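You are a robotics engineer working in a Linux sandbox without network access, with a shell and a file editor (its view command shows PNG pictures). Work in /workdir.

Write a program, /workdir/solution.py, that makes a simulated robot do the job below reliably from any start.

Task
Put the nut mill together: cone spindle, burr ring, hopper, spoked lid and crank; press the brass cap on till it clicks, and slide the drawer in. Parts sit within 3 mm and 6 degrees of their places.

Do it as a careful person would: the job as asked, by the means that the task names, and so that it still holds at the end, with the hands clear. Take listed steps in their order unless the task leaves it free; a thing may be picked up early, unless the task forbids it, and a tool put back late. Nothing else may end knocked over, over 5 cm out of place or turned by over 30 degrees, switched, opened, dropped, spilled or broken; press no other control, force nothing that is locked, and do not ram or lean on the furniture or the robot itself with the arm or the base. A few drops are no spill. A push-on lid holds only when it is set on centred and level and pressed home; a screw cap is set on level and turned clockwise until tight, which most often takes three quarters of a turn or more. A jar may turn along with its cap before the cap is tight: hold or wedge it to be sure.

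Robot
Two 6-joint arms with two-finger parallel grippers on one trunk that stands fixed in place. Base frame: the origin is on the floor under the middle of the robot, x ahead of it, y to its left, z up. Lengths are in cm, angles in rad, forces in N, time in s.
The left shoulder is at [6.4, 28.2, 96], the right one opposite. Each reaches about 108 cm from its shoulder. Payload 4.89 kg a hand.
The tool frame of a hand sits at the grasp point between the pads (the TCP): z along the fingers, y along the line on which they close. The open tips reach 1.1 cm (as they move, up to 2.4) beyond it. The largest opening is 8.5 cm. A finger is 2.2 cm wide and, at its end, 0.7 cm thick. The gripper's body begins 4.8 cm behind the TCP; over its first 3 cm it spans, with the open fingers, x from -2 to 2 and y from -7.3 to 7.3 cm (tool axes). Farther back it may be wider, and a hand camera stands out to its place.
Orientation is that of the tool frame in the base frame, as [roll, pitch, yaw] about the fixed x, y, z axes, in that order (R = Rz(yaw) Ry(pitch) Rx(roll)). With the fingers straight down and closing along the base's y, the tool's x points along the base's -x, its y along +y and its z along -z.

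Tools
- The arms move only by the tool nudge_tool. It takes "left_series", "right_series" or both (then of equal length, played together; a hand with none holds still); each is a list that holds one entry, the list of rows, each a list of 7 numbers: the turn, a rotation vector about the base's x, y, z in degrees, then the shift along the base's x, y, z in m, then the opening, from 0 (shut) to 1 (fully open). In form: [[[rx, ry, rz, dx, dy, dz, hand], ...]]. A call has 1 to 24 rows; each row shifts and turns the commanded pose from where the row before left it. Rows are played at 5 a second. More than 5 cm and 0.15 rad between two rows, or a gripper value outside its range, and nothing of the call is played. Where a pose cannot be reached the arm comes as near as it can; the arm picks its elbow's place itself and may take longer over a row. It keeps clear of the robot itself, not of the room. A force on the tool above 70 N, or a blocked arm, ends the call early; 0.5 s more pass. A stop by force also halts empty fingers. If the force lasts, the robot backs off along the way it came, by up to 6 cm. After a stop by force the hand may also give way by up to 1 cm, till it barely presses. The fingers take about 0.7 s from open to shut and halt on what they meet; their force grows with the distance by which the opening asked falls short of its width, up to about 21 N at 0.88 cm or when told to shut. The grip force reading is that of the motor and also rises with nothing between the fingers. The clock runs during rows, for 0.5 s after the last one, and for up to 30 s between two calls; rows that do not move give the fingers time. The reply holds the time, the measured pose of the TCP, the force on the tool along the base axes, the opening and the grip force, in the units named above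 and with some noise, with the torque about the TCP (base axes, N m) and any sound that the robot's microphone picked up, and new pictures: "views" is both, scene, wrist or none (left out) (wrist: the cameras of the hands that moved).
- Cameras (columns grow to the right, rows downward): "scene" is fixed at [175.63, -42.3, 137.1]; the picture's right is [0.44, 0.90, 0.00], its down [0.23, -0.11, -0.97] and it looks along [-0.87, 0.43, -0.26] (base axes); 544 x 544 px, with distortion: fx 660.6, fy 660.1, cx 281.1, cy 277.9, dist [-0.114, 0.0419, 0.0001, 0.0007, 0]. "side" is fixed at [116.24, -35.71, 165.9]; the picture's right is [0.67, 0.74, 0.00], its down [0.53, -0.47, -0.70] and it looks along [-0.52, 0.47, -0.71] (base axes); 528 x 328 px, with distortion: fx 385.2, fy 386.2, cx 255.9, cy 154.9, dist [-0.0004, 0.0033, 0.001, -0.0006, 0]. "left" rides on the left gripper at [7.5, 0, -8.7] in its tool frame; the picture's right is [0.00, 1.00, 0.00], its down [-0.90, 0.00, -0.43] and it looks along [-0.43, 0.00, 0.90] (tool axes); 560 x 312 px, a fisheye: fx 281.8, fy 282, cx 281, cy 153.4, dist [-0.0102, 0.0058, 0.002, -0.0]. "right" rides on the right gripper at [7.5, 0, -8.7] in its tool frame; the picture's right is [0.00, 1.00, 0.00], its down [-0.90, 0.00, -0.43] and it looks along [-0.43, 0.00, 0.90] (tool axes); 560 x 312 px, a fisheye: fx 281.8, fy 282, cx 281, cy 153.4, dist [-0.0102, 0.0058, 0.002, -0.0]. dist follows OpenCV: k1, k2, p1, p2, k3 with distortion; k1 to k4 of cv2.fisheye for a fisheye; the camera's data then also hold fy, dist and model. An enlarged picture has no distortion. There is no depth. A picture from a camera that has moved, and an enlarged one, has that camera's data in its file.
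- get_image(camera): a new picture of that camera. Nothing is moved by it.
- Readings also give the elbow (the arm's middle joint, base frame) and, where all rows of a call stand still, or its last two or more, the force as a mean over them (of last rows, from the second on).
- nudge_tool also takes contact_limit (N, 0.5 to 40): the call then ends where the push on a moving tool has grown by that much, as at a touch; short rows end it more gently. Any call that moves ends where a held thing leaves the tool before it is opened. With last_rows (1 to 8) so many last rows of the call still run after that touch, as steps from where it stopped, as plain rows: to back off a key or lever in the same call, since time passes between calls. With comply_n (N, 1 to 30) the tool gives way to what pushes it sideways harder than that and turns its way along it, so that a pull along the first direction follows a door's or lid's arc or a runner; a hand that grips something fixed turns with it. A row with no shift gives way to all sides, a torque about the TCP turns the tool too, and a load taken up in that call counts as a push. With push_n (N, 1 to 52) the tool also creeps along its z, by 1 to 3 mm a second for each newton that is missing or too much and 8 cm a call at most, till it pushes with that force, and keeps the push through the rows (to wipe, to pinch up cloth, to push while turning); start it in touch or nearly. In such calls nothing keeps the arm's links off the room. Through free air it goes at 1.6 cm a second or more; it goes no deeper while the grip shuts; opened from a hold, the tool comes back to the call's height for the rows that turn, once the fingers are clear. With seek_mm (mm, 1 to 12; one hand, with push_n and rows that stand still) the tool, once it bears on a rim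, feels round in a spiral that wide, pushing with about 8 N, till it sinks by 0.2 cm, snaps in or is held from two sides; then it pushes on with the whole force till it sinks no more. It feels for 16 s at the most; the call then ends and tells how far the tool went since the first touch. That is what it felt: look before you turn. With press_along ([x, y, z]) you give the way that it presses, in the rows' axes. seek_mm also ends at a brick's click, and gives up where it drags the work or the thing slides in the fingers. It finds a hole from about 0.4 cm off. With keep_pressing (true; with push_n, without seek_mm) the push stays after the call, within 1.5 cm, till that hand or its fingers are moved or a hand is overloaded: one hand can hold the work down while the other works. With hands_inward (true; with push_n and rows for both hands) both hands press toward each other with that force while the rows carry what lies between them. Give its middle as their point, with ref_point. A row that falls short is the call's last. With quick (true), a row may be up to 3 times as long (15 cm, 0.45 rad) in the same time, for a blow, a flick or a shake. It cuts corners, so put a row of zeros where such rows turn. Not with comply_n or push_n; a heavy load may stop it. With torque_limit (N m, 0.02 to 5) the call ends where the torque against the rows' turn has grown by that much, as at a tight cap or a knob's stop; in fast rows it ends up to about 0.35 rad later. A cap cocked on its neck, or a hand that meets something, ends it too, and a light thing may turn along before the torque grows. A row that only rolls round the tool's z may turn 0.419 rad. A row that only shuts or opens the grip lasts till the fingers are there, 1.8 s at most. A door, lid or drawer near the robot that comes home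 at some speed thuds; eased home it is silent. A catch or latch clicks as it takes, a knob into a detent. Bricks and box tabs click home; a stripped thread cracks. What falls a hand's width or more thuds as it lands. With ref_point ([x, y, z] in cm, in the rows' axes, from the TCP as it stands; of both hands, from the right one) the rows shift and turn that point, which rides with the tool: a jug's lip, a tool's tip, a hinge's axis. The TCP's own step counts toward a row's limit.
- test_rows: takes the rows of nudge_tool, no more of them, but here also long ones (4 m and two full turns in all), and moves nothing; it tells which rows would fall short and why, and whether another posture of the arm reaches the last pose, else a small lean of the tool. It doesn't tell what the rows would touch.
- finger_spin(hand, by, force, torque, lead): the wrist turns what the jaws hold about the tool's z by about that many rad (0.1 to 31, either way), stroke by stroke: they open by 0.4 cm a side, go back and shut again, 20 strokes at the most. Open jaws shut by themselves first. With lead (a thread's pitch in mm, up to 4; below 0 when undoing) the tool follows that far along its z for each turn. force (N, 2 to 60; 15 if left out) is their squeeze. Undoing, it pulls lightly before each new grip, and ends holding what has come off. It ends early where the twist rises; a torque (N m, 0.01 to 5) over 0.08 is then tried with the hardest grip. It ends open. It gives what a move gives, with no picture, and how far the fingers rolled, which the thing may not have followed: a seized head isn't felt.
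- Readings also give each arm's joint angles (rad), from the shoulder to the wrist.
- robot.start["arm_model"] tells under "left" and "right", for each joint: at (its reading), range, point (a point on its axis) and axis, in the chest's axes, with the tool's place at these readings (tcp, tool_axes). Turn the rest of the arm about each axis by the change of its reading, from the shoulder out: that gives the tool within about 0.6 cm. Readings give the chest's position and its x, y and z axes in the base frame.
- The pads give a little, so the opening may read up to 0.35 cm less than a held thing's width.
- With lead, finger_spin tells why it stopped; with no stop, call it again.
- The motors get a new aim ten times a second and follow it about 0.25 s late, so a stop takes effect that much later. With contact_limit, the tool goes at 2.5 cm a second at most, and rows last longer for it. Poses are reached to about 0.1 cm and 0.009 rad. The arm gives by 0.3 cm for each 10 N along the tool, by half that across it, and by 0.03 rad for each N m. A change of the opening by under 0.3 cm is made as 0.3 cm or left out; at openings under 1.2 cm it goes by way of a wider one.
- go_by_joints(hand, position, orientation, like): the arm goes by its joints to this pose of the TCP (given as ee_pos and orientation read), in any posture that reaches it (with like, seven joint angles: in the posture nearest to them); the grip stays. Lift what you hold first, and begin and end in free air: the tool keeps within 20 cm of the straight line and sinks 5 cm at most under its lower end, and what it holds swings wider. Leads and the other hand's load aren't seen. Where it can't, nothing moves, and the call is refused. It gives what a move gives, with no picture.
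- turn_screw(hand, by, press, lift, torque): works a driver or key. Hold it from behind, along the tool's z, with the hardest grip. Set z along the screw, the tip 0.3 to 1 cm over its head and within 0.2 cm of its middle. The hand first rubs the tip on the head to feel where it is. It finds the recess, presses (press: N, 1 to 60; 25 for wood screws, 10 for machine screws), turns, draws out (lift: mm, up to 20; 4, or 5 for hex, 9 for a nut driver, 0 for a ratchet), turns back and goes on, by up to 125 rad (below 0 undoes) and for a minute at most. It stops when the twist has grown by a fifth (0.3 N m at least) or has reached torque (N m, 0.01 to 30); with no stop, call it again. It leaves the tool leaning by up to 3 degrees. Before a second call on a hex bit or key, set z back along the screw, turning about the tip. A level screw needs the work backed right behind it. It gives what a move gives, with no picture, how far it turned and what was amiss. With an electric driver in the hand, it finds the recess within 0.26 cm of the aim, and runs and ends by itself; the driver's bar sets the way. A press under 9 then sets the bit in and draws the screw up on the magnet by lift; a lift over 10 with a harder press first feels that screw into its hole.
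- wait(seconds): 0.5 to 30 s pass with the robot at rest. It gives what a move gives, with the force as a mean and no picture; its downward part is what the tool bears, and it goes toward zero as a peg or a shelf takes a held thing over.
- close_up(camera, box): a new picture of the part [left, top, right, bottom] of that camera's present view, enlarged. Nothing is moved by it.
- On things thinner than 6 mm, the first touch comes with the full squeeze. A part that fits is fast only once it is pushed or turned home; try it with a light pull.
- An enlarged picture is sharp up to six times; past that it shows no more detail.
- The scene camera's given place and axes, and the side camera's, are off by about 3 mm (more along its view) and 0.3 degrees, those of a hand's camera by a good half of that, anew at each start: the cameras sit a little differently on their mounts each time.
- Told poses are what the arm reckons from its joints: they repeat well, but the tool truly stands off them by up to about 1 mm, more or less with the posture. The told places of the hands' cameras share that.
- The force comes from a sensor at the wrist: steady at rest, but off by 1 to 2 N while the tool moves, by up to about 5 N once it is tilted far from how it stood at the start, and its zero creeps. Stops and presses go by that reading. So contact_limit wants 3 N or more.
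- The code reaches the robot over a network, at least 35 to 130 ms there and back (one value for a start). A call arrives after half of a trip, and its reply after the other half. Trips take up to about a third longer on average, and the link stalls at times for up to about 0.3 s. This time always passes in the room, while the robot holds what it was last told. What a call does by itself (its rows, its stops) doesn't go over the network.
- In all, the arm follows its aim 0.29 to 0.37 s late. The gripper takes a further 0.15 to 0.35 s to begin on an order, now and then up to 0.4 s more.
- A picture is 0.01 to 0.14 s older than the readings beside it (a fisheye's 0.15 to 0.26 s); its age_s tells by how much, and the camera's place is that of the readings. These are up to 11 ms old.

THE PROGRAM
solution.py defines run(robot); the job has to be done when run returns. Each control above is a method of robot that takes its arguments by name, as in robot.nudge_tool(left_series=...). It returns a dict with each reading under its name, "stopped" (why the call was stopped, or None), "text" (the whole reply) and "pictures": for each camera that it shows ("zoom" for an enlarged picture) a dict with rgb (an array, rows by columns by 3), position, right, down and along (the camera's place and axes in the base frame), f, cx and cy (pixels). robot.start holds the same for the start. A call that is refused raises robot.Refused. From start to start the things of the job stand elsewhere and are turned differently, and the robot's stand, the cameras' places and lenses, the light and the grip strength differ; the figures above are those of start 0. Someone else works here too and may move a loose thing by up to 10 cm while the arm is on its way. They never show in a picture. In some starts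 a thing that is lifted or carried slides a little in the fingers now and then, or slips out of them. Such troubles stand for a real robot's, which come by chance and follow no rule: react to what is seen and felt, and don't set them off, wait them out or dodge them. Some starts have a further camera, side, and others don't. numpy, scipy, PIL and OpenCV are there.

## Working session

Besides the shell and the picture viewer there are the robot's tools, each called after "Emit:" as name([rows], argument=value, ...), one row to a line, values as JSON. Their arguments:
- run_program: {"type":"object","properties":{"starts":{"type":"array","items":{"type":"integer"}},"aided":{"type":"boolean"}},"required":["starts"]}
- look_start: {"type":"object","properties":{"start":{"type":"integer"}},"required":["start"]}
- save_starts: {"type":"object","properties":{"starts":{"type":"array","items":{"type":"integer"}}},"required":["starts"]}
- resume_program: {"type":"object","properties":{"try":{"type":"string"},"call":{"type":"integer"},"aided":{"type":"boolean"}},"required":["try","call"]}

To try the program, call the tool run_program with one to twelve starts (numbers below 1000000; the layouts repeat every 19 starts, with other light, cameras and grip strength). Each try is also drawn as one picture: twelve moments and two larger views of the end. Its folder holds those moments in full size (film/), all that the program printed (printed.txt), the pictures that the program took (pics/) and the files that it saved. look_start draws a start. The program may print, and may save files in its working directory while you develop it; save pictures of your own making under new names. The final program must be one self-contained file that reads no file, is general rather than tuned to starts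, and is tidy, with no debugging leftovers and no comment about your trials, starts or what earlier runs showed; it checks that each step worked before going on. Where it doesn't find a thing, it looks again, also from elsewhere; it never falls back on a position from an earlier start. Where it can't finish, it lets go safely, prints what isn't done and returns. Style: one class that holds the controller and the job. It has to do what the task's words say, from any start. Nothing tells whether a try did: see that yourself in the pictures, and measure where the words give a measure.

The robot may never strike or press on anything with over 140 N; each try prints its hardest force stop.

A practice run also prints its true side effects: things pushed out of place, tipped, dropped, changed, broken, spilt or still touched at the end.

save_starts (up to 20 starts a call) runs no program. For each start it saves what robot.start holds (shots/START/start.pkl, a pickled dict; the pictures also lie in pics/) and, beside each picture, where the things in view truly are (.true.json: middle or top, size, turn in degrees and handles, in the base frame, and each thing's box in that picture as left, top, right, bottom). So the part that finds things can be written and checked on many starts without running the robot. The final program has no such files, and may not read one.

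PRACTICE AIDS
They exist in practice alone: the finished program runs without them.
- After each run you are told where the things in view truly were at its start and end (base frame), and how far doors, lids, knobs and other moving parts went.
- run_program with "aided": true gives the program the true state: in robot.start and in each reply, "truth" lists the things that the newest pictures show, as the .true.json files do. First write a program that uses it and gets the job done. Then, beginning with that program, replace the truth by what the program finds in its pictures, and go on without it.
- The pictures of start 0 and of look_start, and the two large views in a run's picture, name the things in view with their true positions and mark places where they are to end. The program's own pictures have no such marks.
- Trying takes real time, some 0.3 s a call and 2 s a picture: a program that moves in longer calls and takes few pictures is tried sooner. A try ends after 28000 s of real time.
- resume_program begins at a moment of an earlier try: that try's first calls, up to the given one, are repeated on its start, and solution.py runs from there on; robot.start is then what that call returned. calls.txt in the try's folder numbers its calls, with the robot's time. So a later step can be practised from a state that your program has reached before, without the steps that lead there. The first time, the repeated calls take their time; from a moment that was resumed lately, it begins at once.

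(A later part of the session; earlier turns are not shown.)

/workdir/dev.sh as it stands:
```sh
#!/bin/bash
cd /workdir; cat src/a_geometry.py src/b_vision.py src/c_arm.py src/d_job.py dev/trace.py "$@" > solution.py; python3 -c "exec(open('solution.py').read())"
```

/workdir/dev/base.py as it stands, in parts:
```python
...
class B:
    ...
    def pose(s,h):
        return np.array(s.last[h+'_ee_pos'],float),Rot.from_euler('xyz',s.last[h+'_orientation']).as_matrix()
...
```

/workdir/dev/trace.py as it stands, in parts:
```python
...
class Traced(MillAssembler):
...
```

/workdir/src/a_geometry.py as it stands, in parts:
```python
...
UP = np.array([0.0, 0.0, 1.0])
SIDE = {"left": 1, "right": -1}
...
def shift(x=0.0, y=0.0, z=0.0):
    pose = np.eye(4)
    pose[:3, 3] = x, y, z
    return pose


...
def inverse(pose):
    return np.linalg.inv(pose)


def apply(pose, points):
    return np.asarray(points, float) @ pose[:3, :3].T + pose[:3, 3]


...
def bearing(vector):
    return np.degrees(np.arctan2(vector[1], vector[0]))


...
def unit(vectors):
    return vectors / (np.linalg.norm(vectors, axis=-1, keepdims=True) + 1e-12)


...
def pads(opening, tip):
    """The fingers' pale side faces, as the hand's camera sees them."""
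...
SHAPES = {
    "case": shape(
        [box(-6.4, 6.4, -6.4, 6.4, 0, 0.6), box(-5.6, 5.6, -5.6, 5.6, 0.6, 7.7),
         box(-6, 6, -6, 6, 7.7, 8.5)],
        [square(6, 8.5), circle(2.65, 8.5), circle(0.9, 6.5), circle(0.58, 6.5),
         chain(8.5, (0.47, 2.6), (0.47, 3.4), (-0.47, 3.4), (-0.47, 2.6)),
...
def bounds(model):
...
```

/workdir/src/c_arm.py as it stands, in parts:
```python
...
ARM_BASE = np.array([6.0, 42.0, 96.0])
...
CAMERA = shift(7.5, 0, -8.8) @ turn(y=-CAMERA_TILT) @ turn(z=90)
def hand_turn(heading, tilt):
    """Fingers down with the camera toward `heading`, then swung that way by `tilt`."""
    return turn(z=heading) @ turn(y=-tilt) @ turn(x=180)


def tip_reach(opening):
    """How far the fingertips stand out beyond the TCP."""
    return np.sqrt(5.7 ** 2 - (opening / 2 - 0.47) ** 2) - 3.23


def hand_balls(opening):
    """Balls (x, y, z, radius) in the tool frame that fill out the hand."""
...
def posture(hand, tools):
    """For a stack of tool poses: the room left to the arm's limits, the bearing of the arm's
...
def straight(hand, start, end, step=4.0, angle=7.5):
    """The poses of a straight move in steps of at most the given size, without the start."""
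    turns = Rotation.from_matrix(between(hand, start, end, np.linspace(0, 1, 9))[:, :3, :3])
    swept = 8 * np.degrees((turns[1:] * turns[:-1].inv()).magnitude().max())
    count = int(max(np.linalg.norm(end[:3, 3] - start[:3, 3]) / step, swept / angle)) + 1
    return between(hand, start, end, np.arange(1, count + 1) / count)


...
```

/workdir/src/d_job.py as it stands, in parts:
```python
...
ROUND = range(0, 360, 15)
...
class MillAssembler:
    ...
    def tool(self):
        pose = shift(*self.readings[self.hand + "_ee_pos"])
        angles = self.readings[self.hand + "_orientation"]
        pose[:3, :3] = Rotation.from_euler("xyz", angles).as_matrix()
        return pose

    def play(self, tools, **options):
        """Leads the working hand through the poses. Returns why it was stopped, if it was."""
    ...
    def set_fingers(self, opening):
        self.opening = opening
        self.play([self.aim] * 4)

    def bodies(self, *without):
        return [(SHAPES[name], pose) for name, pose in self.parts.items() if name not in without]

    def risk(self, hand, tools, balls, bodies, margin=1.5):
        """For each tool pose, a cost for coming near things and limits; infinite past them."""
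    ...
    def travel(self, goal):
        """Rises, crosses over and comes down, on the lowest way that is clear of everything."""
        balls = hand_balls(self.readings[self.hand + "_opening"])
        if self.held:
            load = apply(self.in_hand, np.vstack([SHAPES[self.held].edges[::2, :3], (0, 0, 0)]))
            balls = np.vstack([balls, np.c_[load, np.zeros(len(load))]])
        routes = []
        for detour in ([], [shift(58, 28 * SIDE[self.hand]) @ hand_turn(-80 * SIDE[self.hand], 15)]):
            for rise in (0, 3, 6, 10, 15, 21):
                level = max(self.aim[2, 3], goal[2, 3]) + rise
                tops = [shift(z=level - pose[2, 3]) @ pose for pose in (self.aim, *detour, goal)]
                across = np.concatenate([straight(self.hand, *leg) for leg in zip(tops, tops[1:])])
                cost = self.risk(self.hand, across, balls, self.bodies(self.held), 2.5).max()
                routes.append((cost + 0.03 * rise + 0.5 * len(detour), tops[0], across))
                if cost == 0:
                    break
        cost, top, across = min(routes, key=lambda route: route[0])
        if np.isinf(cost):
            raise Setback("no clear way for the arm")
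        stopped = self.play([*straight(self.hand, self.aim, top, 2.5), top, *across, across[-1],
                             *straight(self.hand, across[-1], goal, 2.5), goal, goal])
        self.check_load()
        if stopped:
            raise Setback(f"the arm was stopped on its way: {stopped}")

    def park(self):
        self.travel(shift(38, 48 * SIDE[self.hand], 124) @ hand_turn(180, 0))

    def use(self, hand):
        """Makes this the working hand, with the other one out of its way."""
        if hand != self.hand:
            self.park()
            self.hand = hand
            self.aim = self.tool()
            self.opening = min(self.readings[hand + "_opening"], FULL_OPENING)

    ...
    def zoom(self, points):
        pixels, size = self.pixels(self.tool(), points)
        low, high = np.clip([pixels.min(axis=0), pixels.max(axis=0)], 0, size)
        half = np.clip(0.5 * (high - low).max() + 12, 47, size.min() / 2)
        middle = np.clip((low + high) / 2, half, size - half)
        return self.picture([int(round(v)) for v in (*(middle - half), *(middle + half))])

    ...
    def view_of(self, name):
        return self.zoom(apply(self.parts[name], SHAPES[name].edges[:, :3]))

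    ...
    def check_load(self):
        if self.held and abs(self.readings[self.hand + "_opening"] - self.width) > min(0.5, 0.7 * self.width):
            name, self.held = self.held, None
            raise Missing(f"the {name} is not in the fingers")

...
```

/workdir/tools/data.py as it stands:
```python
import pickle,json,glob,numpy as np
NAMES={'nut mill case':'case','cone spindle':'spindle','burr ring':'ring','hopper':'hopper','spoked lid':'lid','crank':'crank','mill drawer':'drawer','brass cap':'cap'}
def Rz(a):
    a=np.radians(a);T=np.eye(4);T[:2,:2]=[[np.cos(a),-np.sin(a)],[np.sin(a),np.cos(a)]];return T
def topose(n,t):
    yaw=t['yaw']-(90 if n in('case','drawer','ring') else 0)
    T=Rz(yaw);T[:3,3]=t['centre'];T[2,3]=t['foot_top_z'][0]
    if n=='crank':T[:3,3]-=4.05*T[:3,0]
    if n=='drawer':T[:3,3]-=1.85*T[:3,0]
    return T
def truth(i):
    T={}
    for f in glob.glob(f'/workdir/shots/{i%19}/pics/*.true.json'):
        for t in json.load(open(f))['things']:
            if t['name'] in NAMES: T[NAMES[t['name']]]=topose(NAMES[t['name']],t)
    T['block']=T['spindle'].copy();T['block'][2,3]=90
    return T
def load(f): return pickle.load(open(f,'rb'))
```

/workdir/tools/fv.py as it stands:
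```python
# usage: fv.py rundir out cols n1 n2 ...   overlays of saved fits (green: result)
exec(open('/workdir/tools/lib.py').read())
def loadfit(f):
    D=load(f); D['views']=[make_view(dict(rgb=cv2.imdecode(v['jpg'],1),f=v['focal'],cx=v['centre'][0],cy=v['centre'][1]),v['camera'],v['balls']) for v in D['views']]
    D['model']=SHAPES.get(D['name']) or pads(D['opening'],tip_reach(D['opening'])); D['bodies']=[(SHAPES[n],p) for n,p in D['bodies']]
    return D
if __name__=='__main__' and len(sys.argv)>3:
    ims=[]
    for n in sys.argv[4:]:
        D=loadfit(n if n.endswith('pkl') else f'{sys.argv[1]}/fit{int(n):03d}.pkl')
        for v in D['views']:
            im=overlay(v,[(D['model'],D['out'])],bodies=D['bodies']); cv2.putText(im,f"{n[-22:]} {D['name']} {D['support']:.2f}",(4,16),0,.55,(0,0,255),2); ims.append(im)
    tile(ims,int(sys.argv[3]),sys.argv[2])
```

Emit:
run_program(starts=[13], aided=true)

```text
start 13: the program ran to its end; ended at 475 s after 216 calls; force stops 0; side effects: mill lid is still touched; picture: runs/009_start13/film.png
truly, at the start (base frame, cm): nut mill case middle [63.9, 4.7, 94.2], turned -93.0 degrees; cone spindle middle [72.0, 17.2, 97.1], turned -95.0 degrees; burr ring middle [49.4, -7.3, 91.2], turned 117.0 degrees; hopper middle [61.3, -11.8, 92.7], turned -99.0 degrees; spoked lid middle [64.8, -26.0, 91.3], turned -157.0 degrees; crank middle [56.4, 26.7, 92.0], turned -106.0 degrees; mill drawer middle [50.2, 10.2, 92.2], turned 172.0 degrees; brass cap middle [54.6, 35.9, 90.9], turned -73.0 degrees; spindle block middle [72.0, 17.2, 90.9], turned -95.0 degrees; teaspoon middle [78.5, -22.0, 90.7], turned -82.0 degrees; dried date middle [80.2, -5.6, 91.5], turned -95.0 degrees; kitchen scale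 tare button middle [88.4, -26.5, 91.9], slid to -0.0 (shut 0.0, open 0.2); dried date middle [82.3, -5.7, 91.4], turned -88.0 degrees; date dish middle [82.5, -5.5, 91.4], turned -90.0 degrees; drinking glass middle [84.5, 6.0, 95.5], turned -90.0 degrees
truly, at the end (base frame, cm): nut mill case middle [63.9, 4.7, 94.2], turned -93.0 degrees; cone spindle middle [63.9, 4.6, 101.7], turned -118.0 degrees; burr ring middle [63.9, 4.6, 98.5], turned -93.0 degrees; hopper middle [64.0, 4.5, 101.2], turned -59.0 degrees; spoked lid middle [63.9, 4.6, 105.1], turned -149.0 degrees; crank middle [56.4, 26.7, 92.0], turned -106.0 degrees; mill drawer middle [50.2, 10.2, 92.2], turned 172.0 degrees; brass cap middle [54.6, 35.9, 90.9], turned -73.0 degrees; spindle block middle [72.0, 17.2, 90.9], turned -95.0 degrees; drinking glass middle [84.5, 6.0, 95.5], turned -90.0 degrees; dried date middle [80.2, -5.6, 91.5], turned -95.0 degrees; dried date middle [82.3, -5.7, 91.4], turned -88.0 degrees; date dish middle [82.5, -5.5, 91.4], turned -90.0 degrees; dried date middle [84.8, -5.4, 91.5], turned -82.0 degrees; teaspoon middle [78.5, -22.0, 90.7], turned -82.0 degrees; cream bowl middle [102.0, -0.5, 93.2], turned -90.0 degrees
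truly, parts that move: kitchen scale tare button slides from 0 (shut) to 2 (open) mm: -0 at the start, -0 to -0 on the way, -0 at the end; hanging ring turns from -80 (shut) to 80 (open) degrees: -0 at the start, -0 to -0 on the way, -0 at the end
 r [-1.57  0.4  -0.27]
   t449 {'contact_limit': 4.0} stop=stopped in row 8 (right hand): the force on the tool changed by as much as was asked; the commanded pose now lies on the row's line, as far along as the tool got p [ 63.91   3.97 107.4 ] off [-0.06  0.01  1.07] F [-0.3, 1.2, -2.1] T [0.07, 0.01, 0.02] op 2.4
   fit037 lid sup 0.56 [ 64.02   4.45 104.53] yaw -7.2 lean 0.2 d [ 0.02 -0.02 -0.02] r [-0.25  0.11 -0.05]
   t455 {'contact_limit': 4.0} stop=stopped in row 8 (right hand): the force on the tool changed by as much as was asked; the commanded pose now lies on the row's line, as far along as the tool got p [ 63.94   4.2  107.35] off [-0.01 -0.08  1.  ] F [0.6, 0.6, 0.3] T [-0.07, 0.14, 0.03] op 2.4
   fit038 lid sup 0.55 [ 64.02   4.68 104.55] yaw -7.9 lean 0.6 d [-0.02 -0.03  0.05] r [-0.48  0.16 -0.11]
   t461 {'contact_limit': 4.0} stop=stopped in row 8 (right hand): the force on the tool changed by as much as was asked; the commanded pose now lies on the row's line, as far along as the tool got p [ 63.81   4.02 107.32] off [0.03 0.05 1.03] F [0.7, 1.0, -1.2] T [0.03, 0.04, 0.06] op 2.4
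   fit039 lid sup 0.53 [ 63.89   4.53 104.51] yaw -7.2 lean 1.3 d [ 0.03 -0.    0.03] r [ 1.23 -0.11  0.14]
   t467 {'contact_limit': 4.0} stop=stopped in row 8 (right hand): the force on the tool changed by as much as was asked; the commanded pose now lies on the row's line, as far along as the tool got p [ 64.     4.17 107.27] off [-0.03 -0.02  1.  ] F [0.6, 0.5, 0.8] T [0.06, 0.18, 0.02] op 2.4
   fit040 lid sup 0.55 [ 64.09   4.64 104.45] yaw -7.7 lean 1.1 d [-0.04  0.02 -0.01] r [-0.62  1.05 -0.42]
   t473 {'contact_limit': 4.0} stop=stopped in row 6 (right hand): the force on the tool changed by as much as was asked; the commanded pose now lies on the row's line, as far along as the tool got p [ 63.76   4.3  107.41] off [0.02 0.   1.14] F [0.5, -0.3, -0.3] T [0.12, 0.1, 0.02] op 2.4
   fit041 lid sup 0.56 [ 63.91   4.75 104.58] yaw -7.7 lean 0.9 d [ 0.02 -0.02 -0.01] r [-0.37 -0.19  0.05]
Traceback (most recent call last):
  File "solution.py", line 1156, in run
    try: Traced(robot).assemble()
         ~~~~~~~~~~~~~~~~~~~~~~^^
  File "solution.py", line 1098, in assemble
    self.mount(name)
    ~~~~~~~~~~^^^^^^
  File "solution.py", line 1064, in mount
    self.insert(name, goal, out)
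    ~~~~~~~~~~~^^^^^^^^^^^^^^^^^
  File "solution.py", line 1083, in insert
    raise Setback(f"the {name} does not go in")
<run_path>.Setback: the lid does not go in
```

```bash
cd /workdir && sed -i "s/print(f\"   t{L\['time'\]:.0f} {o} stop={r} p/print(f\"   t{L['time']:.0f} {list(o.values())} stop={r and r[8:].replace('the force on the tool changed by as much as was asked','touch').split(';')[0]} p/" dev/trace.py && sed -e 's/; the commanded pose.*tool got//' -e 's/: the force on the tool changed by as much as was asked//' -e 's/{.contact_limit.: //' runs/009_start13/printed.txt | cut -c1-200 | head -90
```

```text
   fit001 other sup 0.68 [ 50.34  12.72 118.53] yaw -60.2 lean 154.5 d [-0.21  0.11 -0.3 ] r [0. 0. 0.]
   fit002 other sup 0.84 [ 50.46   1.57 118.9 ] yaw 60.2 lean 154.5 d [-0.    0.23  0.04] r [-0.  0. -0.]
STOCK cpu 36.8 t 99.9 {'left': array([ 0.31, -0.13, -0.19]), 'right': array([-0.2 ,  0.12, -0.05])}
   case [63.82  4.8  90.  ] yaw 176.9 lean 0.0
   hopper [ 61.16 -11.68  90.  ] yaw 0.0 lean 0.0
   lid [ 64.73 -25.91  90.  ] yaw -0.0 lean 0.0
   drawer [50.    8.89 90.  ] yaw 83.0 lean 0.0
   crank [57.57 30.58 90.  ] yaw -105.9 lean 0.0
   block [72.01 17.33 90.  ] yaw 84.7 lean 0.0
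   ring [49.22 -7.23 90.  ] yaw 27.4 lean 0.0
   cap [54.6  35.92 90.  ] yaw 0.0 lean 0.0
   spindle [72.01 17.33 90.5 ] yaw 84.7 lean 0.0
   fit003 case sup 0.95 [63.57  4.96 90.13] yaw 177.0 lean 0.0 d [-0.25  0.17  0.13] r [ 0.   -0.    0.13]
PLAN spindle t142 right head 70->57 tilt 25 cpu 9.4
   fit004 spindle sup 1.00 [71.96 17.3  90.49] yaw 85.6 lean 0.2 d [-0.05 -0.03 -0.01] r [0.15 0.13 0.91]
   t173 6} stop=None p [ 71.7   16.65 101.51] off [-0.13 -0.19  0.02] F [0.4, 0.2, -1.3] T [0.03, -0.01, 0.01] op 3.65
   fit005 spindle sup 1.00 [71.85 17.32 93.52] yaw 85.6 lean 0.2 d [-0.09 -0.01  0.08] r [-0.07  0.05 -0.08]
   fit006 spindle sup 0.99 [ 60.97   0.96 100.03] yaw 71.9 lean 0.1 d [-0.02  0.06  0.03] r [ 0.08  0.06 -0.35]
   fit007 case sup 0.95 [63.81  4.74 90.31] yaw 177.0 lean 0.0 d [ 0.24 -0.22  0.17] r [ 0.   -0.   -0.06]
   t187 4.0} stop=None p [ 63.33   3.91 108.03] off [-0.16 -0.21  0.02] F [-0.1, 0.0, -0.8] T [-0.01, 0.0, -0.02] op 1.2
   t191 4.0} stop=stopped in row 10 (right hand) p [ 63.34   3.92 107.41] off [-0.15 -0.2   1.05] F [0.1, 0.2, 0.4] T [0.06, -0.05, -0.02] op 1.2
   fit008 spindle sup 0.97 [64.    5.02 96.67] yaw 71.7 lean 2.9 d [ 0.36  0.44 -0.25] r [ 2.35 -1.83 -0.22]
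   t197 4.0} stop=stopped in row 7 (right hand) p [ 63.39   4.08 107.41] off [-0.01 -0.05  0.75] F [0.1, -0.3, 0.1] T [0.09, -0.05, 0.0] op 1.2
   fit009 spindle sup 0.89 [63.93  5.1  96.67] yaw 71.9 lean 1.8 d [0.23 0.41 0.1 ] r [ 1.76 -0.91 -0.19]
   t203 4.0} stop=stopped in row 8 (right hand) p [ 63.45   4.08 107.43] off [-0.03  0.09  0.84] F [0.0, -0.6, 0.2] T [0.12, -0.07, 0.0] op 1.2
   fit010 spindle sup 0.88 [63.97  5.08 96.58] yaw 71.8 lean 1.7 d [ 0.13  0.39 -0.1 ] r [ 1.74 -0.75 -0.01]
   t209 4.0} stop=stopped in row 8 (right hand) p [ 63.49   4.06 107.45] off [-0.01 -0.04  0.73] F [0.3, -0.1, 0.3] T [0.05, 0.0, 0.02] op 1.2
   fit011 spindle sup 0.84 [64.01  5.09 96.63] yaw 71.6 lean 1.9 d [0.14 0.25 0.07] r [ 1.54 -0.75 -0.28]
   t214 4.0} stop=stopped in row 7 (right hand) p [ 63.46   3.98 107.49] off [ 0.04 -0.01  0.81] F [-0.3, -0.1, 0.5] T [0.03, -0.1, -0.01] op 1.15
   fit012 spindle sup 0.83 [64.07  5.18 96.73] yaw 72.2 lean 3.3 d [0.35 0.5  0.1 ] r [ 3.01 -1.95  0.11]
   t220 4.0} stop=stopped in row 7 (right hand) p [ 63.57   4.19 107.51] off [-0.02  0.04  0.87] F [0.1, -0.5, 0.5] T [0.07, -0.03, 0.01] op 1.15
   fit013 spindle sup 0.98 [63.39  3.94 96.88] yaw 71.6 lean 3.8 d [-0.53 -0.81  0.19] r [-3.11  2.09 -0.16]
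   t228 4.0} stop=None p [ 63.64   4.44 106.33] off [ 0.05 -0.01 -0.12] F [-0.4, -0.3, -0.7] T [0.03, -0.1, 0.01] op 1.15
PLAN ring t232 right head 192->-18 tilt 35 cpu 1.6
   fit014 ring sup 1.00 [49.64 -7.2  90.04] yaw 27.3 lean 0.0 d [0.42 0.03 0.04] r [-0.  -0.  -0.1]
   t248 6} stop=None p [50.14 -7.12 93.54] off [-0.09 -0.05 -0.12] F [-0.4, 1.1, -0.1] T [-0.17, -0.04, 0.11] op 7.0
   fit015 ring sup 0.87 [49.62 -7.19 92.96] yaw 28.0 lean 0.4 d [-0.02  0.07 -0.02] r [ 0.4  -0.02  0.76]
   fit016 ring sup 0.83 [ 58.62   6.72 110.01] yaw 175.5 lean 1.6 d [0.24 0.29 0.03] r [ 1.44 -0.1  -1.75]
   fit017 case sup 0.97 [63.77  5.05 90.38] yaw 177.1 lean 0.0 d [-0.04  0.31  0.07] r [-0.   -0.    0.09]
   t269 4.0} stop=None p [ 62.89   5.07 102.56] off [-0.18  0.   -0.14] F [-0.3, -0.3, 0.2] T [0.07, 0.03, 0.04] op 5.0
   t273 4.0} stop=stopped in row 11 (right hand) p [ 62.98   5.06 101.99] off [-0.09 -0.01  0.99] F [0.9, -0.2, 1.1] T [0.09, -0.05, -0.04] op 5.0
   fit018 ring sup 0.92 [63.57  4.98 98.9 ] yaw 177.2 lean 0.2 d [-0.03  0.01  0.  ] r [-0.01  0.01 -0.23]
   t279 4.0} stop=stopped in row 6 (right hand) p [ 62.92   5.03 102.15] off [-0.08 -0.03  1.15] F [0.0, -0.9, 1.1] T [0.14, -0.05, 0.05] op 5.0
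   fit019 ring sup 0.92 [63.6   4.99 99.  ] yaw 178.5 lean 0.9 d [ 0.03 -0.02 -0.01] r [-0.56 -0.73  1.25]
   t286 4.0} stop=None p [ 63.15   4.93 100.91] off [-0.   -0.05 -0.1 ] F [-0.5, -0.6, 0.2] T [0.07, -0.07, 0.05] op 5.0
PLAN hopper t290 right head -45->-3 tilt -0 cpu 12.6
   fit020 hopper sup 0.97 [ 61.35 -11.48  90.14] yaw 0.0 lean 0.0 d [0.19 0.2  0.14] r [ 0. -0. -0.]
   t315 6} stop=None p [ 57.94 -14.89  96.92] off [-0.02 -0.01 -0.13] F [0.3, -0.2, 0.1] T [0.01, 0.01, 0.01] op 2.25
   fit021 hopper sup 0.96 [ 61.23 -11.26  93.2 ] yaw 0.7 lean 0.3 d [-0.08  0.23  0.02] r [-0.16  0.09  0.71]
   fit022 hopper sup 0.95 [ 56.97   5.37 110.11] yaw 41.5 lean 0.3 d [ 0.12 -0.05 -0.07] r [-0.21  0.06 -0.4 ]
   fit023 case sup 0.97 [63.89  4.88 90.47] yaw 177.1 lean 0.0 d [ 0.12 -0.17  0.09] r [ 0.   -0.    0.01]
   fit024 ring sup 0.99 [63.87  4.92 97.47] yaw 177.2 lean 0.1 d [-0.06  0.17  0.  ] r [-0.   -0.   -0.21]
   t334 4.0} stop=None p [ 63.71  -0.02 107.03] off [ 0.04 -0.02 -0.26] F [-0.3, 0.1, -0.8] T [-0.09, -0.06, -0.01] op 0.35
   t340 4.0} stop=stopped in row 18 (right hand) p [ 63.64  -0.04 105.46] off [-0.03 -0.04 -0.03] F [-0.5, 0.3, 0.3] T [-0.07, -0.11, 0.01] op 0.35
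PLAN lid t344 right head 105->102 tilt 25 cpu 12.0
   fit025 lid sup 0.63 [ 64.85 -26.05  90.06] yaw -0.0 lean 0.0 d [ 0.12 -0.13  0.06] r [-0.  0. -0.]
   t372 6} stop=None p [ 65.16 -26.34  93.89] off [ 0.2   0.13 -0.07] F [0.1, 0.2, -0.9] T [0.0, 0.02, 0.03] op 4.4
   fit026 lid sup 0.58 [ 65.09 -26.01  93.21] yaw 0.8 lean 2.3 d [ 0.28 -0.02  0.16] r [-2.25 -0.91  0.8 ]
   fit027 lid sup 0.66 [ 65.36  -1.14 110.23] yaw -2.4 lean 0.4 d [0.01 0.16 0.47] r [ 0.8  -0.07  0.19]
   fit028 spindle sup 0.97 [63.92  4.66 95.48] yaw 67.6 lean 0.2 d [ 0.03 -0.34 -0.02] r [-0.06  0.02 -4.64]
   t387 4.0} stop=None p [ 64.05   4.2  112.17] off [ 0.12  0.11 -0.05] F [-0.1, 0.6, -2.0] T [-0.01, -0.02, 0.03] op 2.48
   t400 4.0} stop=stopped in row 5 (right hand) p [ 64.03   4.24 107.2 ] off [0.1  0.15 0.93] F [0.2, 0.5, 0.3] T [0.03, 0.12, 0.01] op 2.48
   fit029 lid sup 0.58 [ 64.09   4.72 104.37] yaw -7.4 lean 1.6 d [ 0.   -0.04 -0.  ] r [-1.57  0.79 -0.37]
   t407 4.0} stop=stopped in row 8 (right hand) p [ 63.84   3.99 107.25] off [ 0.04 -0.05  0.99] F [0.4, 1.1, -0.1] T [-0.05, 0.02, 0.0] op 2.4
   fit030 lid sup 0.52 [ 63.83   4.69 104.29] yaw -7.6 lean 2.9 d [-0.06  0.11 -0.21] r [ 3.18  1.06 -0.23]
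   t413 4.0} stop=stopped in row 7 (right hand) p [ 63.95   4.06 107.23] off [0.02 0.02 0.73] F [0.4, 0.4, -0.2] T [0.05, 0.04, 0.0] op 2.4
   fit031 lid sup 0.51 [ 63.94   4.67 104.35] yaw -7.7 lean 2.7 d [-0.04  0.08  0.09] r [ 2.82  0.59 -0.05]
   t419 4.0} stop=stopped in row 7 (right hand) p [ 63.88   4.25 107.27] off [-0.05 -0.02  0.84] F [1.3, -0.3, 0.6] T [0.03, 0.14, 0.05] op 2.4
   fit032 lid sup 0.56 [ 63.95   4.8  104.34] yaw -7.5 lean 2.2 d [-0.04  0.1   0.03] r [ 2.37  0.68 -0.08]
   t424 4.0} stop=stopped in row 5 (right hand) p [ 63.86   4.28 107.48] off [0.01 0.12 1.06] F [-0.2, 1.3, -0.2] T [0.12, 0.05, 0.01] op 2.4
   fit033 lid sup 0.54 [ 63.97   4.66 104.46] yaw -7.3 lean 1.0 d [ 0.01  0.05 -0.  ] r [ 0.91 -0.27  0.17]
   t430 4.0} stop=stopped in row 7 (right hand) p [ 63.96   4.18 107.49] off [-0.03 -0.05  1.06] F [0.0, 1.9, -1.5] T [0.1, 0.07, 0.06] op 2.4
   fit034 lid sup 0.55 [ 64.05   4.5  104.7 ] yaw -7.1 lean 1.0 d [ 0.04 -0.05  0.12] r [-0.97 -0.42  0.12]
   t437 4.0} stop=stopped in row 10 (right hand) p [ 63.82   4.27 107.27] off [-0.01 -0.04  0.97] F [0.8, 0.6, -0.9] T [-0.02, 0.1, 0.01] op 2.4
   fit035 lid sup 0.60 [ 63.93   4.7  104.47] yaw -7.6 lean 0.3 d [-0.01  0.02  0.01] r [ 0.29  0.2  -0.05]
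   t442 4.0} stop=stopped in row 7 (right hand) p [ 63.75   4.27 107.35] off [0.06 0.04 1.07] F [0.7, 0.4, -1.6] T [0.06, 0.0, 0.02] op 2.4
   fit036 lid sup 0.58 [ 63.79   4.65 104.43] yaw -7.8 lean 2.0 d [-0.03  0.02 -0.06] r [-1.57  0.4  -0.27]
   t449 4.0} stop=stopped in row 8 (right hand) p [ 63.91   3.97 107.4 ] off [-0.06  0.01  1.07] F [-0.3, 1.2, -2.1] T [0.07, 0.01, 0.02] op 2.4
   fit037 lid sup 0.56 [ 64.02   4.45 104.53] yaw -7.2 lean 0.2 d [ 0.02 -0.02 -0.02] r [-0.25  0.11 -0.05]
   t455 4.0} stop=stopped in row 8 (right hand) p [ 63.94   4.2  107.35] off [-0.01 -0.08  1.  ] F [0.6, 0.6, 0.3] T [-0.07, 0.14, 0.03] op 2.4
   fit038 lid sup 0.55 [ 64.02   4.68 104.55] yaw -7.9 lean 0.6 d [-0.02 -0.03  0.05] r [-0.48  0.16 -0.11]
   t461 4.0} stop=stopped in row 8 (right hand) p [ 63.81   4.02 107.32] off [0.03 0.05 1.03] F [0.7, 1.0, -1.2] T [0.03, 0.04, 0.06] op 2.4
   fit039 lid sup 0.53 [ 63.89   4.53 104.51] yaw -7.2 lean 1.3 d [ 0.03 -0.    0.03] r [ 1.23 -0.11  0.14]
   t467 4.0} stop=stopped in row 8 (right hand) p [ 64.     4.17 107.27] off [-0.03 -0.02  1.  ] F [0.6, 0.5, 0.8] T [0.06, 0.18, 0.02] op 2.4
   fit040 lid sup 0.55 [ 64.09   4.64 104.45] yaw -7.7 lean 1.1 d [-0.04  0.02 -0.01] r [-0.62  1.05 -0.42]
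   t473 4.0} stop=stopped in row 6 (right hand) p [ 63.76   4.3  107.41] off [0.02 0.   1.14] F [0.5, -0.3, -0.3] T [0.12, 0.1, 0.02] op 2.4
   fit041 lid sup 0.56 [ 63.91   4.75 104.58] yaw -7.7 lean 0.9 d [ 0.02 -0.02 -0.01] r [-0.37 -0.19  0.05]
Traceback (most recent call last):
  File "solution.py", line 1156, in run
    try: Traced(robot).assemble()
```

```bash
cd /workdir && python3 tools/fv.py runs/009_start13 /tmp/a.png 3 6 7 8 13 16 17 && python3 tools/fv.py runs/009_start13 /tmp/b.png 3 22 24 25 27 28 30
```

```text
(no output)
```

View /tmp/a.png

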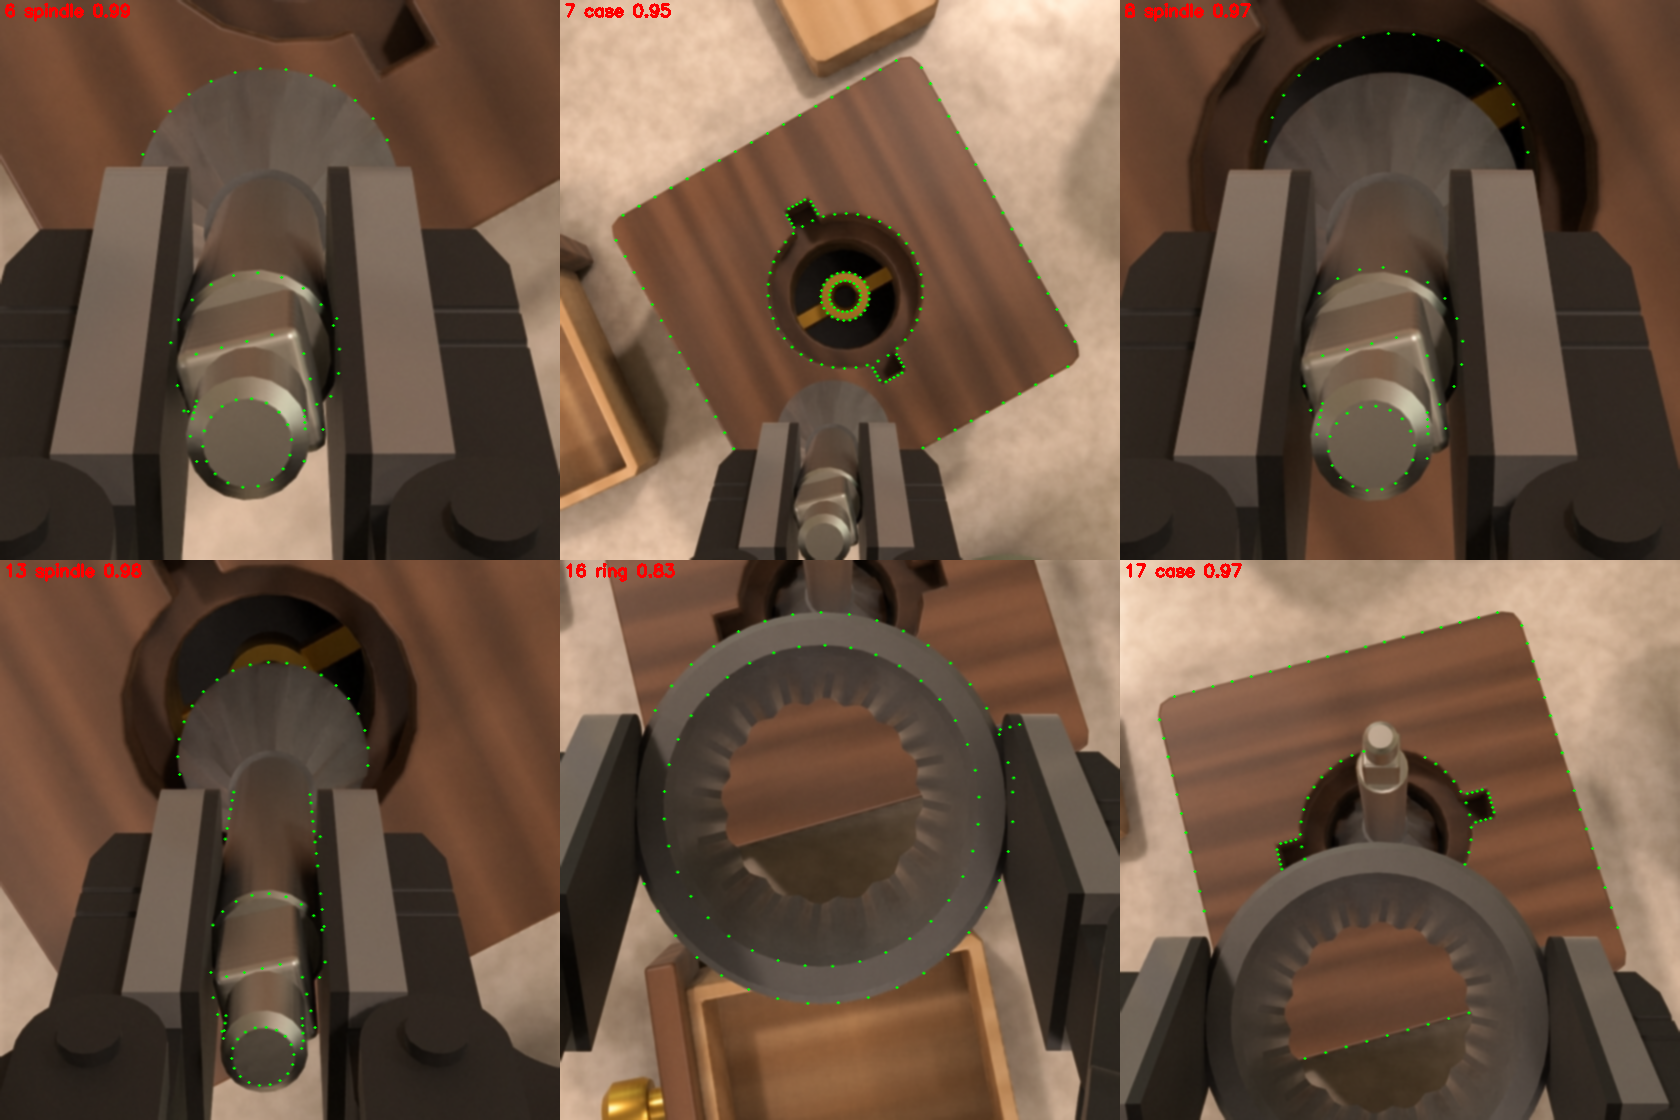

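View /tmp/b.png

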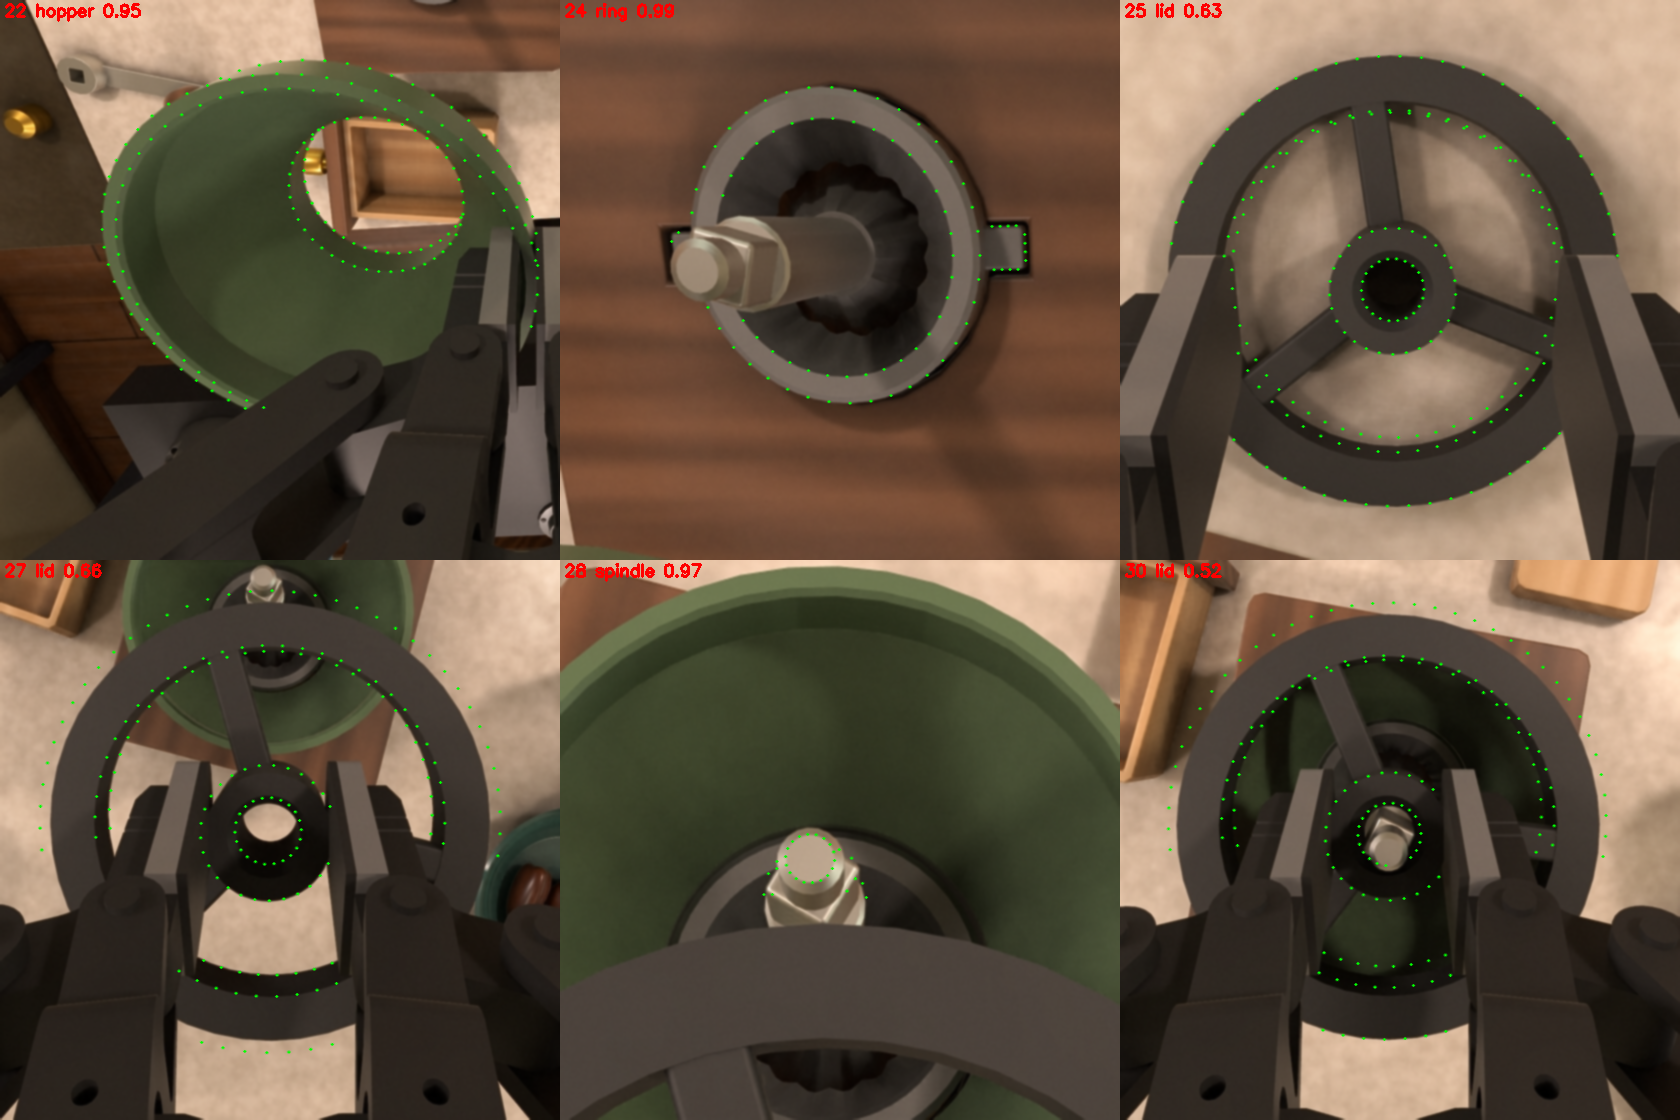

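```bash
cd /workdir && cat > dev/e5.py <<'EOF'


def run(robot):
    s=Traced(robot)
    s.parts=dict(s.truth); print(s.parts.keys())
    k=0
    def rec(name,v):
        nonlocal k
        pickle.dump(dict(name=name,hand=s.hand,tool=s.tool(),camera=v.camera,focal=v.focal,centre=v.centre,balls=v.balls,jpg=s.raw[id(v.light)],parts=s.parts,opening=s.readings[s.hand+'_opening']),open(f'm{k:03d}.pkl','wb')); k+=1
    s.use('left')
    for names,hand in ((('drawer','crank','cap','spindle','case'),'left'),(('case','ring','hopper','lid'),'right')):
        s.use(hand)
        s.travel(shift(60,20*SIDE[hand],122)@hand_turn(-60*SIDE[hand],25))
        for op in (2,4.25,6.5):
            s.set_fingers(op); s.play([s.aim]*2); o=s.readings[hand+'_opening']; rec('pads',s.zoom(apply(s.tool(),pads(o,tip_reach(o)).edges[:,:3])))
        s.set_fingers(8.5)
        for name in names:
            P=s.parts[name]; top=bounds(SHAPES[name]).high[2]
            c=apply(P,(0,0,top*(.9 if name=='spindle' else .7)))
            d=dict(case=22,drawer=19,hopper=18,lid=18).get(name,16)
            for i in range(8):
                a=np.radians(i*45+10); ph=np.radians(12 if i%2 else 35)
                eye=c+d*np.array([np.sin(ph)*np.cos(a),np.sin(ph)*np.sin(a),np.cos(ph)])
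                s.held=None
                try:
                    keep=dict(SIDE)
                    tools=np.array([shift(*(eye+dz*UP))@hand_turn(h,t)@shift(*-CAMERA[:3,3]) for dz in (0,3,6) for h in ROUND for t in (0,25,45,60)])
                    seen=unit(np.array([apply(inverse(t@CAMERA),c) for t in tools])); off=np.hypot(seen[:,0]/.4,(seen[:,1]+.1)/.2)
                    cost=s.risk(hand,tools,hand_balls(8.5),s.bodies(),2.5)+off**2+np.repeat([0,1,2],96)
                    if cost.min()>8: print('skip',name,i); continue
                    s.travel(tools[cost.argmin()])
                except Setback as e: print(e); continue
                rec(name,s.view_of(name))
                if name=='spindle': rec(name,s.zoom(apply(P,[(x,y,z) for x in(-1,1) for y in (-1,1) for z in (10.5,13.3)])))
    s.park()
EOF
./dev.sh dev/e5.py
```

```text
(no output)
```

Emit:
run_program(starts=[13,32], aided=true)

```text
start 13: the program crashed; ended at 228 s after 108 calls; force stops 0; side effects: none; picture: runs/010_start13/film.png
truly, at the start (base frame, cm): nut mill case middle [63.9, 4.7, 94.2], turned -93.0 degrees; cone spindle middle [72.0, 17.2, 97.1], turned -95.0 degrees; burr ring middle [49.4, -7.3, 91.2], turned 117.0 degrees; hopper middle [61.3, -11.8, 92.7], turned -99.0 degrees; spoked lid middle [64.8, -26.0, 91.3], turned -157.0 degrees; crank middle [56.4, 26.7, 92.0], turned -106.0 degrees; mill drawer middle [50.2, 10.2, 92.2], turned 172.0 degrees; brass cap middle [54.6, 35.9, 90.9], turned -73.0 degrees; spindle block middle [72.0, 17.2, 90.9], turned -95.0 degrees; teaspoon middle [78.5, -22.0, 90.7], turned -82.0 degrees; dried date middle [80.2, -5.6, 91.5], turned -95.0 degrees; kitchen scale tare button middle [88.4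, -26.5, 91.9], slid to -0.0 (shut 0.0, open 0.2); dried date middle [82.3, -5.7, 91.4], turned -88.0 degrees; date dish middle [82.5, -5.5, 91.4], turned -90.0 degrees; drinking glass middle [84.5, 6.0, 95.5], turned -90.0 degrees
truly, at the end (base frame, cm): nut mill case middle [63.9, 4.7, 94.2], turned -93.0 degrees; cone spindle middle [72.0, 17.2, 97.1], turned -95.0 degrees; burr ring middle [49.4, -7.3, 91.2], turned 117.0 degrees; hopper middle [61.3, -11.8, 92.7], turned -99.0 degrees; spoked lid middle [64.8, -26.0, 91.3], turned -157.0 degrees; crank middle [56.4, 26.7, 92.0], turned -106.0 degrees; mill drawer middle [49.9, 4.7, 92.2], turned 172.0 degrees; brass cap middle [54.6, 35.9, 90.9], turned -73.0 degrees; dried date middle [80.2, -5.6, 91.5], turned -95.0 degrees; dried date middle [82.3, -5.7, 91.4], turned -88.0 degrees; date dish middle [82.5, -5.5, 91.4], turned -90.0 degrees; drinking glass middle [84.5, 6.0, 95.5], turned -90.0 degrees; dried date middle [84.8, -5.4, 91.5], turned -82.0 degrees; spindle block middle [72.0, 17.2, 90.9], turned -95.0 degrees; teaspoon middle [78.5, -22.0, 90.7], turned -82.0 degrees; kitchen scale tare button middle [88.4, -26.5, 91.9], slid to -0.0 (shut 0.0, open 0.2)
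truly, parts that move: kitchen scale tare button slides from 0 (shut) to 2 (open) mm: -0 at the start, -0 to -0 on the way, -0 at the end
dict_keys(['case', 'spindle', 'ring', 'hopper', 'lid', 'crank', 'drawer', 'cap', 'block'])
Traceback (most recent call last):
  File "solution.py", line 1169, in run
    s.use(hand)
    ~~~~~^^^^^^
  File "solution.py", line 812, in use
    self.park()
    ~~~~~~~~~^^
  File "solution.py", line 807, in park
    self.travel(shift(38, 48 * SIDE[self.hand], 124) @ hand_turn(180, 0))
    ~~~~~~~~~~~^^^^^^^^^^^^^^^^^^^^^^^^^^^^^^^^^^^^^^^^^^^^^^^^^^^^^^^^^^
  File "solution.py", line 799, in travel
    raise Setback("no clear way for the arm")
<run_path>.Setback: no clear way for the arm

start 32: the program crashed; ended at 224 s after 108 calls; force stops 0; side effects: none; picture: runs/010_start32/film.png
truly, at the start (base frame, cm): nut mill case middle [63.9, 4.7, 94.2], turned -93.0 degrees; cone spindle middle [72.0, 17.2, 97.1], turned -95.0 degrees; burr ring middle [49.4, -7.3, 91.2], turned 117.0 degrees; hopper middle [61.3, -11.8, 92.7], turned -99.0 degrees; spoked lid middle [64.8, -26.0, 91.3], turned -157.0 degrees; crank middle [56.4, 26.7, 92.0], turned -106.0 degrees; mill drawer middle [50.2, 10.2, 92.2], turned 172.0 degrees; brass cap middle [54.6, 35.9, 90.9], turned -73.0 degrees; spindle block middle [72.0, 17.2, 90.9], turned -95.0 degrees; teaspoon middle [78.5, -22.0, 90.7], turned -82.0 degrees; dried date middle [80.2, -5.6, 91.5], turned -95.0 degrees; drinking glass middle [84.5, 6.0, 95.5], turned -90.0 degrees
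truly, at the end (base frame, cm): nut mill case middle [63.9, 4.7, 94.2], turned -93.0 degrees; cone spindle middle [72.0, 17.2, 97.1], turned -95.0 degrees; burr ring middle [49.4, -7.3, 91.2], turned 117.0 degrees; hopper middle [61.3, -11.8, 92.7], turned -99.0 degrees; spoked lid middle [64.8, -26.0, 91.3], turned -157.0 degrees; crank middle [56.4, 26.7, 92.0], turned -106.0 degrees; mill drawer middle [50.2, 10.2, 92.2], turned 172.0 degrees; brass cap middle [54.6, 35.9, 90.9], turned -73.0 degrees; dried date middle [80.2, -5.6, 91.5], turned -95.0 degrees; dried date middle [82.3, -5.7, 91.4], turned -88.0 degrees; date dish middle [82.5, -5.5, 91.4], turned -90.0 degrees; drinking glass middle [84.5, 6.0, 95.5], turned -90.0 degrees; dried date middle [84.8, -5.4, 91.5], turned -82.0 degrees; spindle block middle [72.0, 17.2, 90.9], turned -95.0 degrees; teaspoon middle [78.5, -22.0, 90.7], turned -82.0 degrees; kitchen scale tare button middle [88.4, -26.5, 91.9], slid to -0.0 (shut 0.0, open 0.2)
truly, parts that move: kitchen scale tare button slides from 0 (shut) to 2 (open) mm: -0 at the start, -0 to -0 on the way, -0 at the end
dict_keys(['case', 'spindle', 'ring', 'hopper', 'lid', 'crank', 'drawer', 'cap', 'block'])
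Traceback (most recent call last):
  File "solution.py", line 1169, in run
    s.use(hand)
    ~~~~~^^^^^^
  File "solution.py", line 812, in use
    self.park()
    ~~~~~~~~~^^
  File "solution.py", line 807, in park
    self.travel(shift(38, 48 * SIDE[self.hand], 124) @ hand_turn(180, 0))
    ~~~~~~~~~~~^^^^^^^^^^^^^^^^^^^^^^^^^^^^^^^^^^^^^^^^^^^^^^^^^^^^^^^^^^
  File "solution.py", line 799, in travel
    raise Setback("no clear way for the arm")
<run_path>.Setback: no clear way for the arm
```

```bash
cd /workdir && cat > /tmp/t5.py <<'EOF'
exec(open('/workdir/tools/lib.py').read())
f=sorted(glob.glob('runs/010_start32/m*.pkl'))[-1]; D=load(f); T=D['tool']; print(f,T, posture('left',T[None])[:2], bearing(T[:3,1])+90)
G=shift(38,48,124)@hand_turn(180,0)
lv=max(T[2,3],124); a=shift(z=lv-T[2,3])@T
tools=straight('left',a,G); r,s,_=posture('left',tools); print(r.round(1)); print(s.round(0)); print([round(bearing(t[:3,1])+90) for t in tools])
EOF
python3 /tmp/t5.py
```

```text
runs/010_start32/m050.pkl [[  0.24   0.97   0.11  66.99]
 [  0.87  -0.26   0.41  -1.13]
 [  0.43  -0.    -0.9  106.3 ]
 [  0.     0.     0.     1.  ]] (array([5.23]), array([-32.53])) 74.8955249232345
[-2.2 -0.1  2.1  4.3  6.6  8.9 11.2 13.5 15.6 17.6 19.5 21.2 22.7 24.  25.1]
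[-30. -28. -26. -23. -20. -16. -12.  -8.  -4.   1.   7.  13.  20.  27.  35.]
[82, 89, 96, 103, 110, 117, 124, 131, 138, 145, 152, 159, 166, 173, 180]
```

```bash
cd /workdir && python3 - <<'EOF'
p='src/d_job.py'; s=open(p).read()
a=s.index("        routes = []\n"); b=s.index("        self.check_load()\n        if stopped:")
s=s[:a]+'''        hand, routes = self.hand, []
        middle = shift(58, 28 * SIDE[hand], 110) @ hand_turn(-80 * SIDE[hand], 15)
        for detour in ([], [middle]):
            for rise in (0, 3, 6, 10, 15, 20, 26):
                level = min(self.aim[2, 3], goal[2, 3]) + rise
                tops = [lifted(hand, pose, level) for pose in (self.aim, *detour, goal)]
                stops = [self.aim, *tops, goal]
                route = np.concatenate([straight(hand, *leg, 3.0) for leg in zip(stops, stops[1:])])
                cost = np.minimum(self.risk(hand, route, balls, self.bodies(self.held), 2.5), 99)
                routes.append((cost.sum() + 0.1 * len(route), route))
                if not cost.any():
                    break
            if min(cost for cost, _ in routes) < 10:
                break
        stopped = self.play([*min(routes, key=lambda route: route[0])[1], goal, goal])
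'''+s[b:]
open(p,'w').write(s)
p='src/c_arm.py'; s=open(p).read()
s=s.rstrip('\n')+'''


def lifted(hand, pose, level):
    """The pose raised to the level, and drawn in if the arm would not reach it there."""
    if level <= pose[2, 3]:
        return pose
    inward = unit((ARM_BASE * [1, SIDE[hand], 1] - pose[:3, 3]) * [1, 1, 0])
    tops = np.array([shift(*(inward * d + UP * (level - pose[2, 3]))) @ pose for d in range(12)])
    return tops[np.minimum(posture(hand, tops)[0], 1.0).argmax()]


'''
open(p,'w').write(s)
EOF
./dev.sh dev/e5.py
```

```text
(no output)
```

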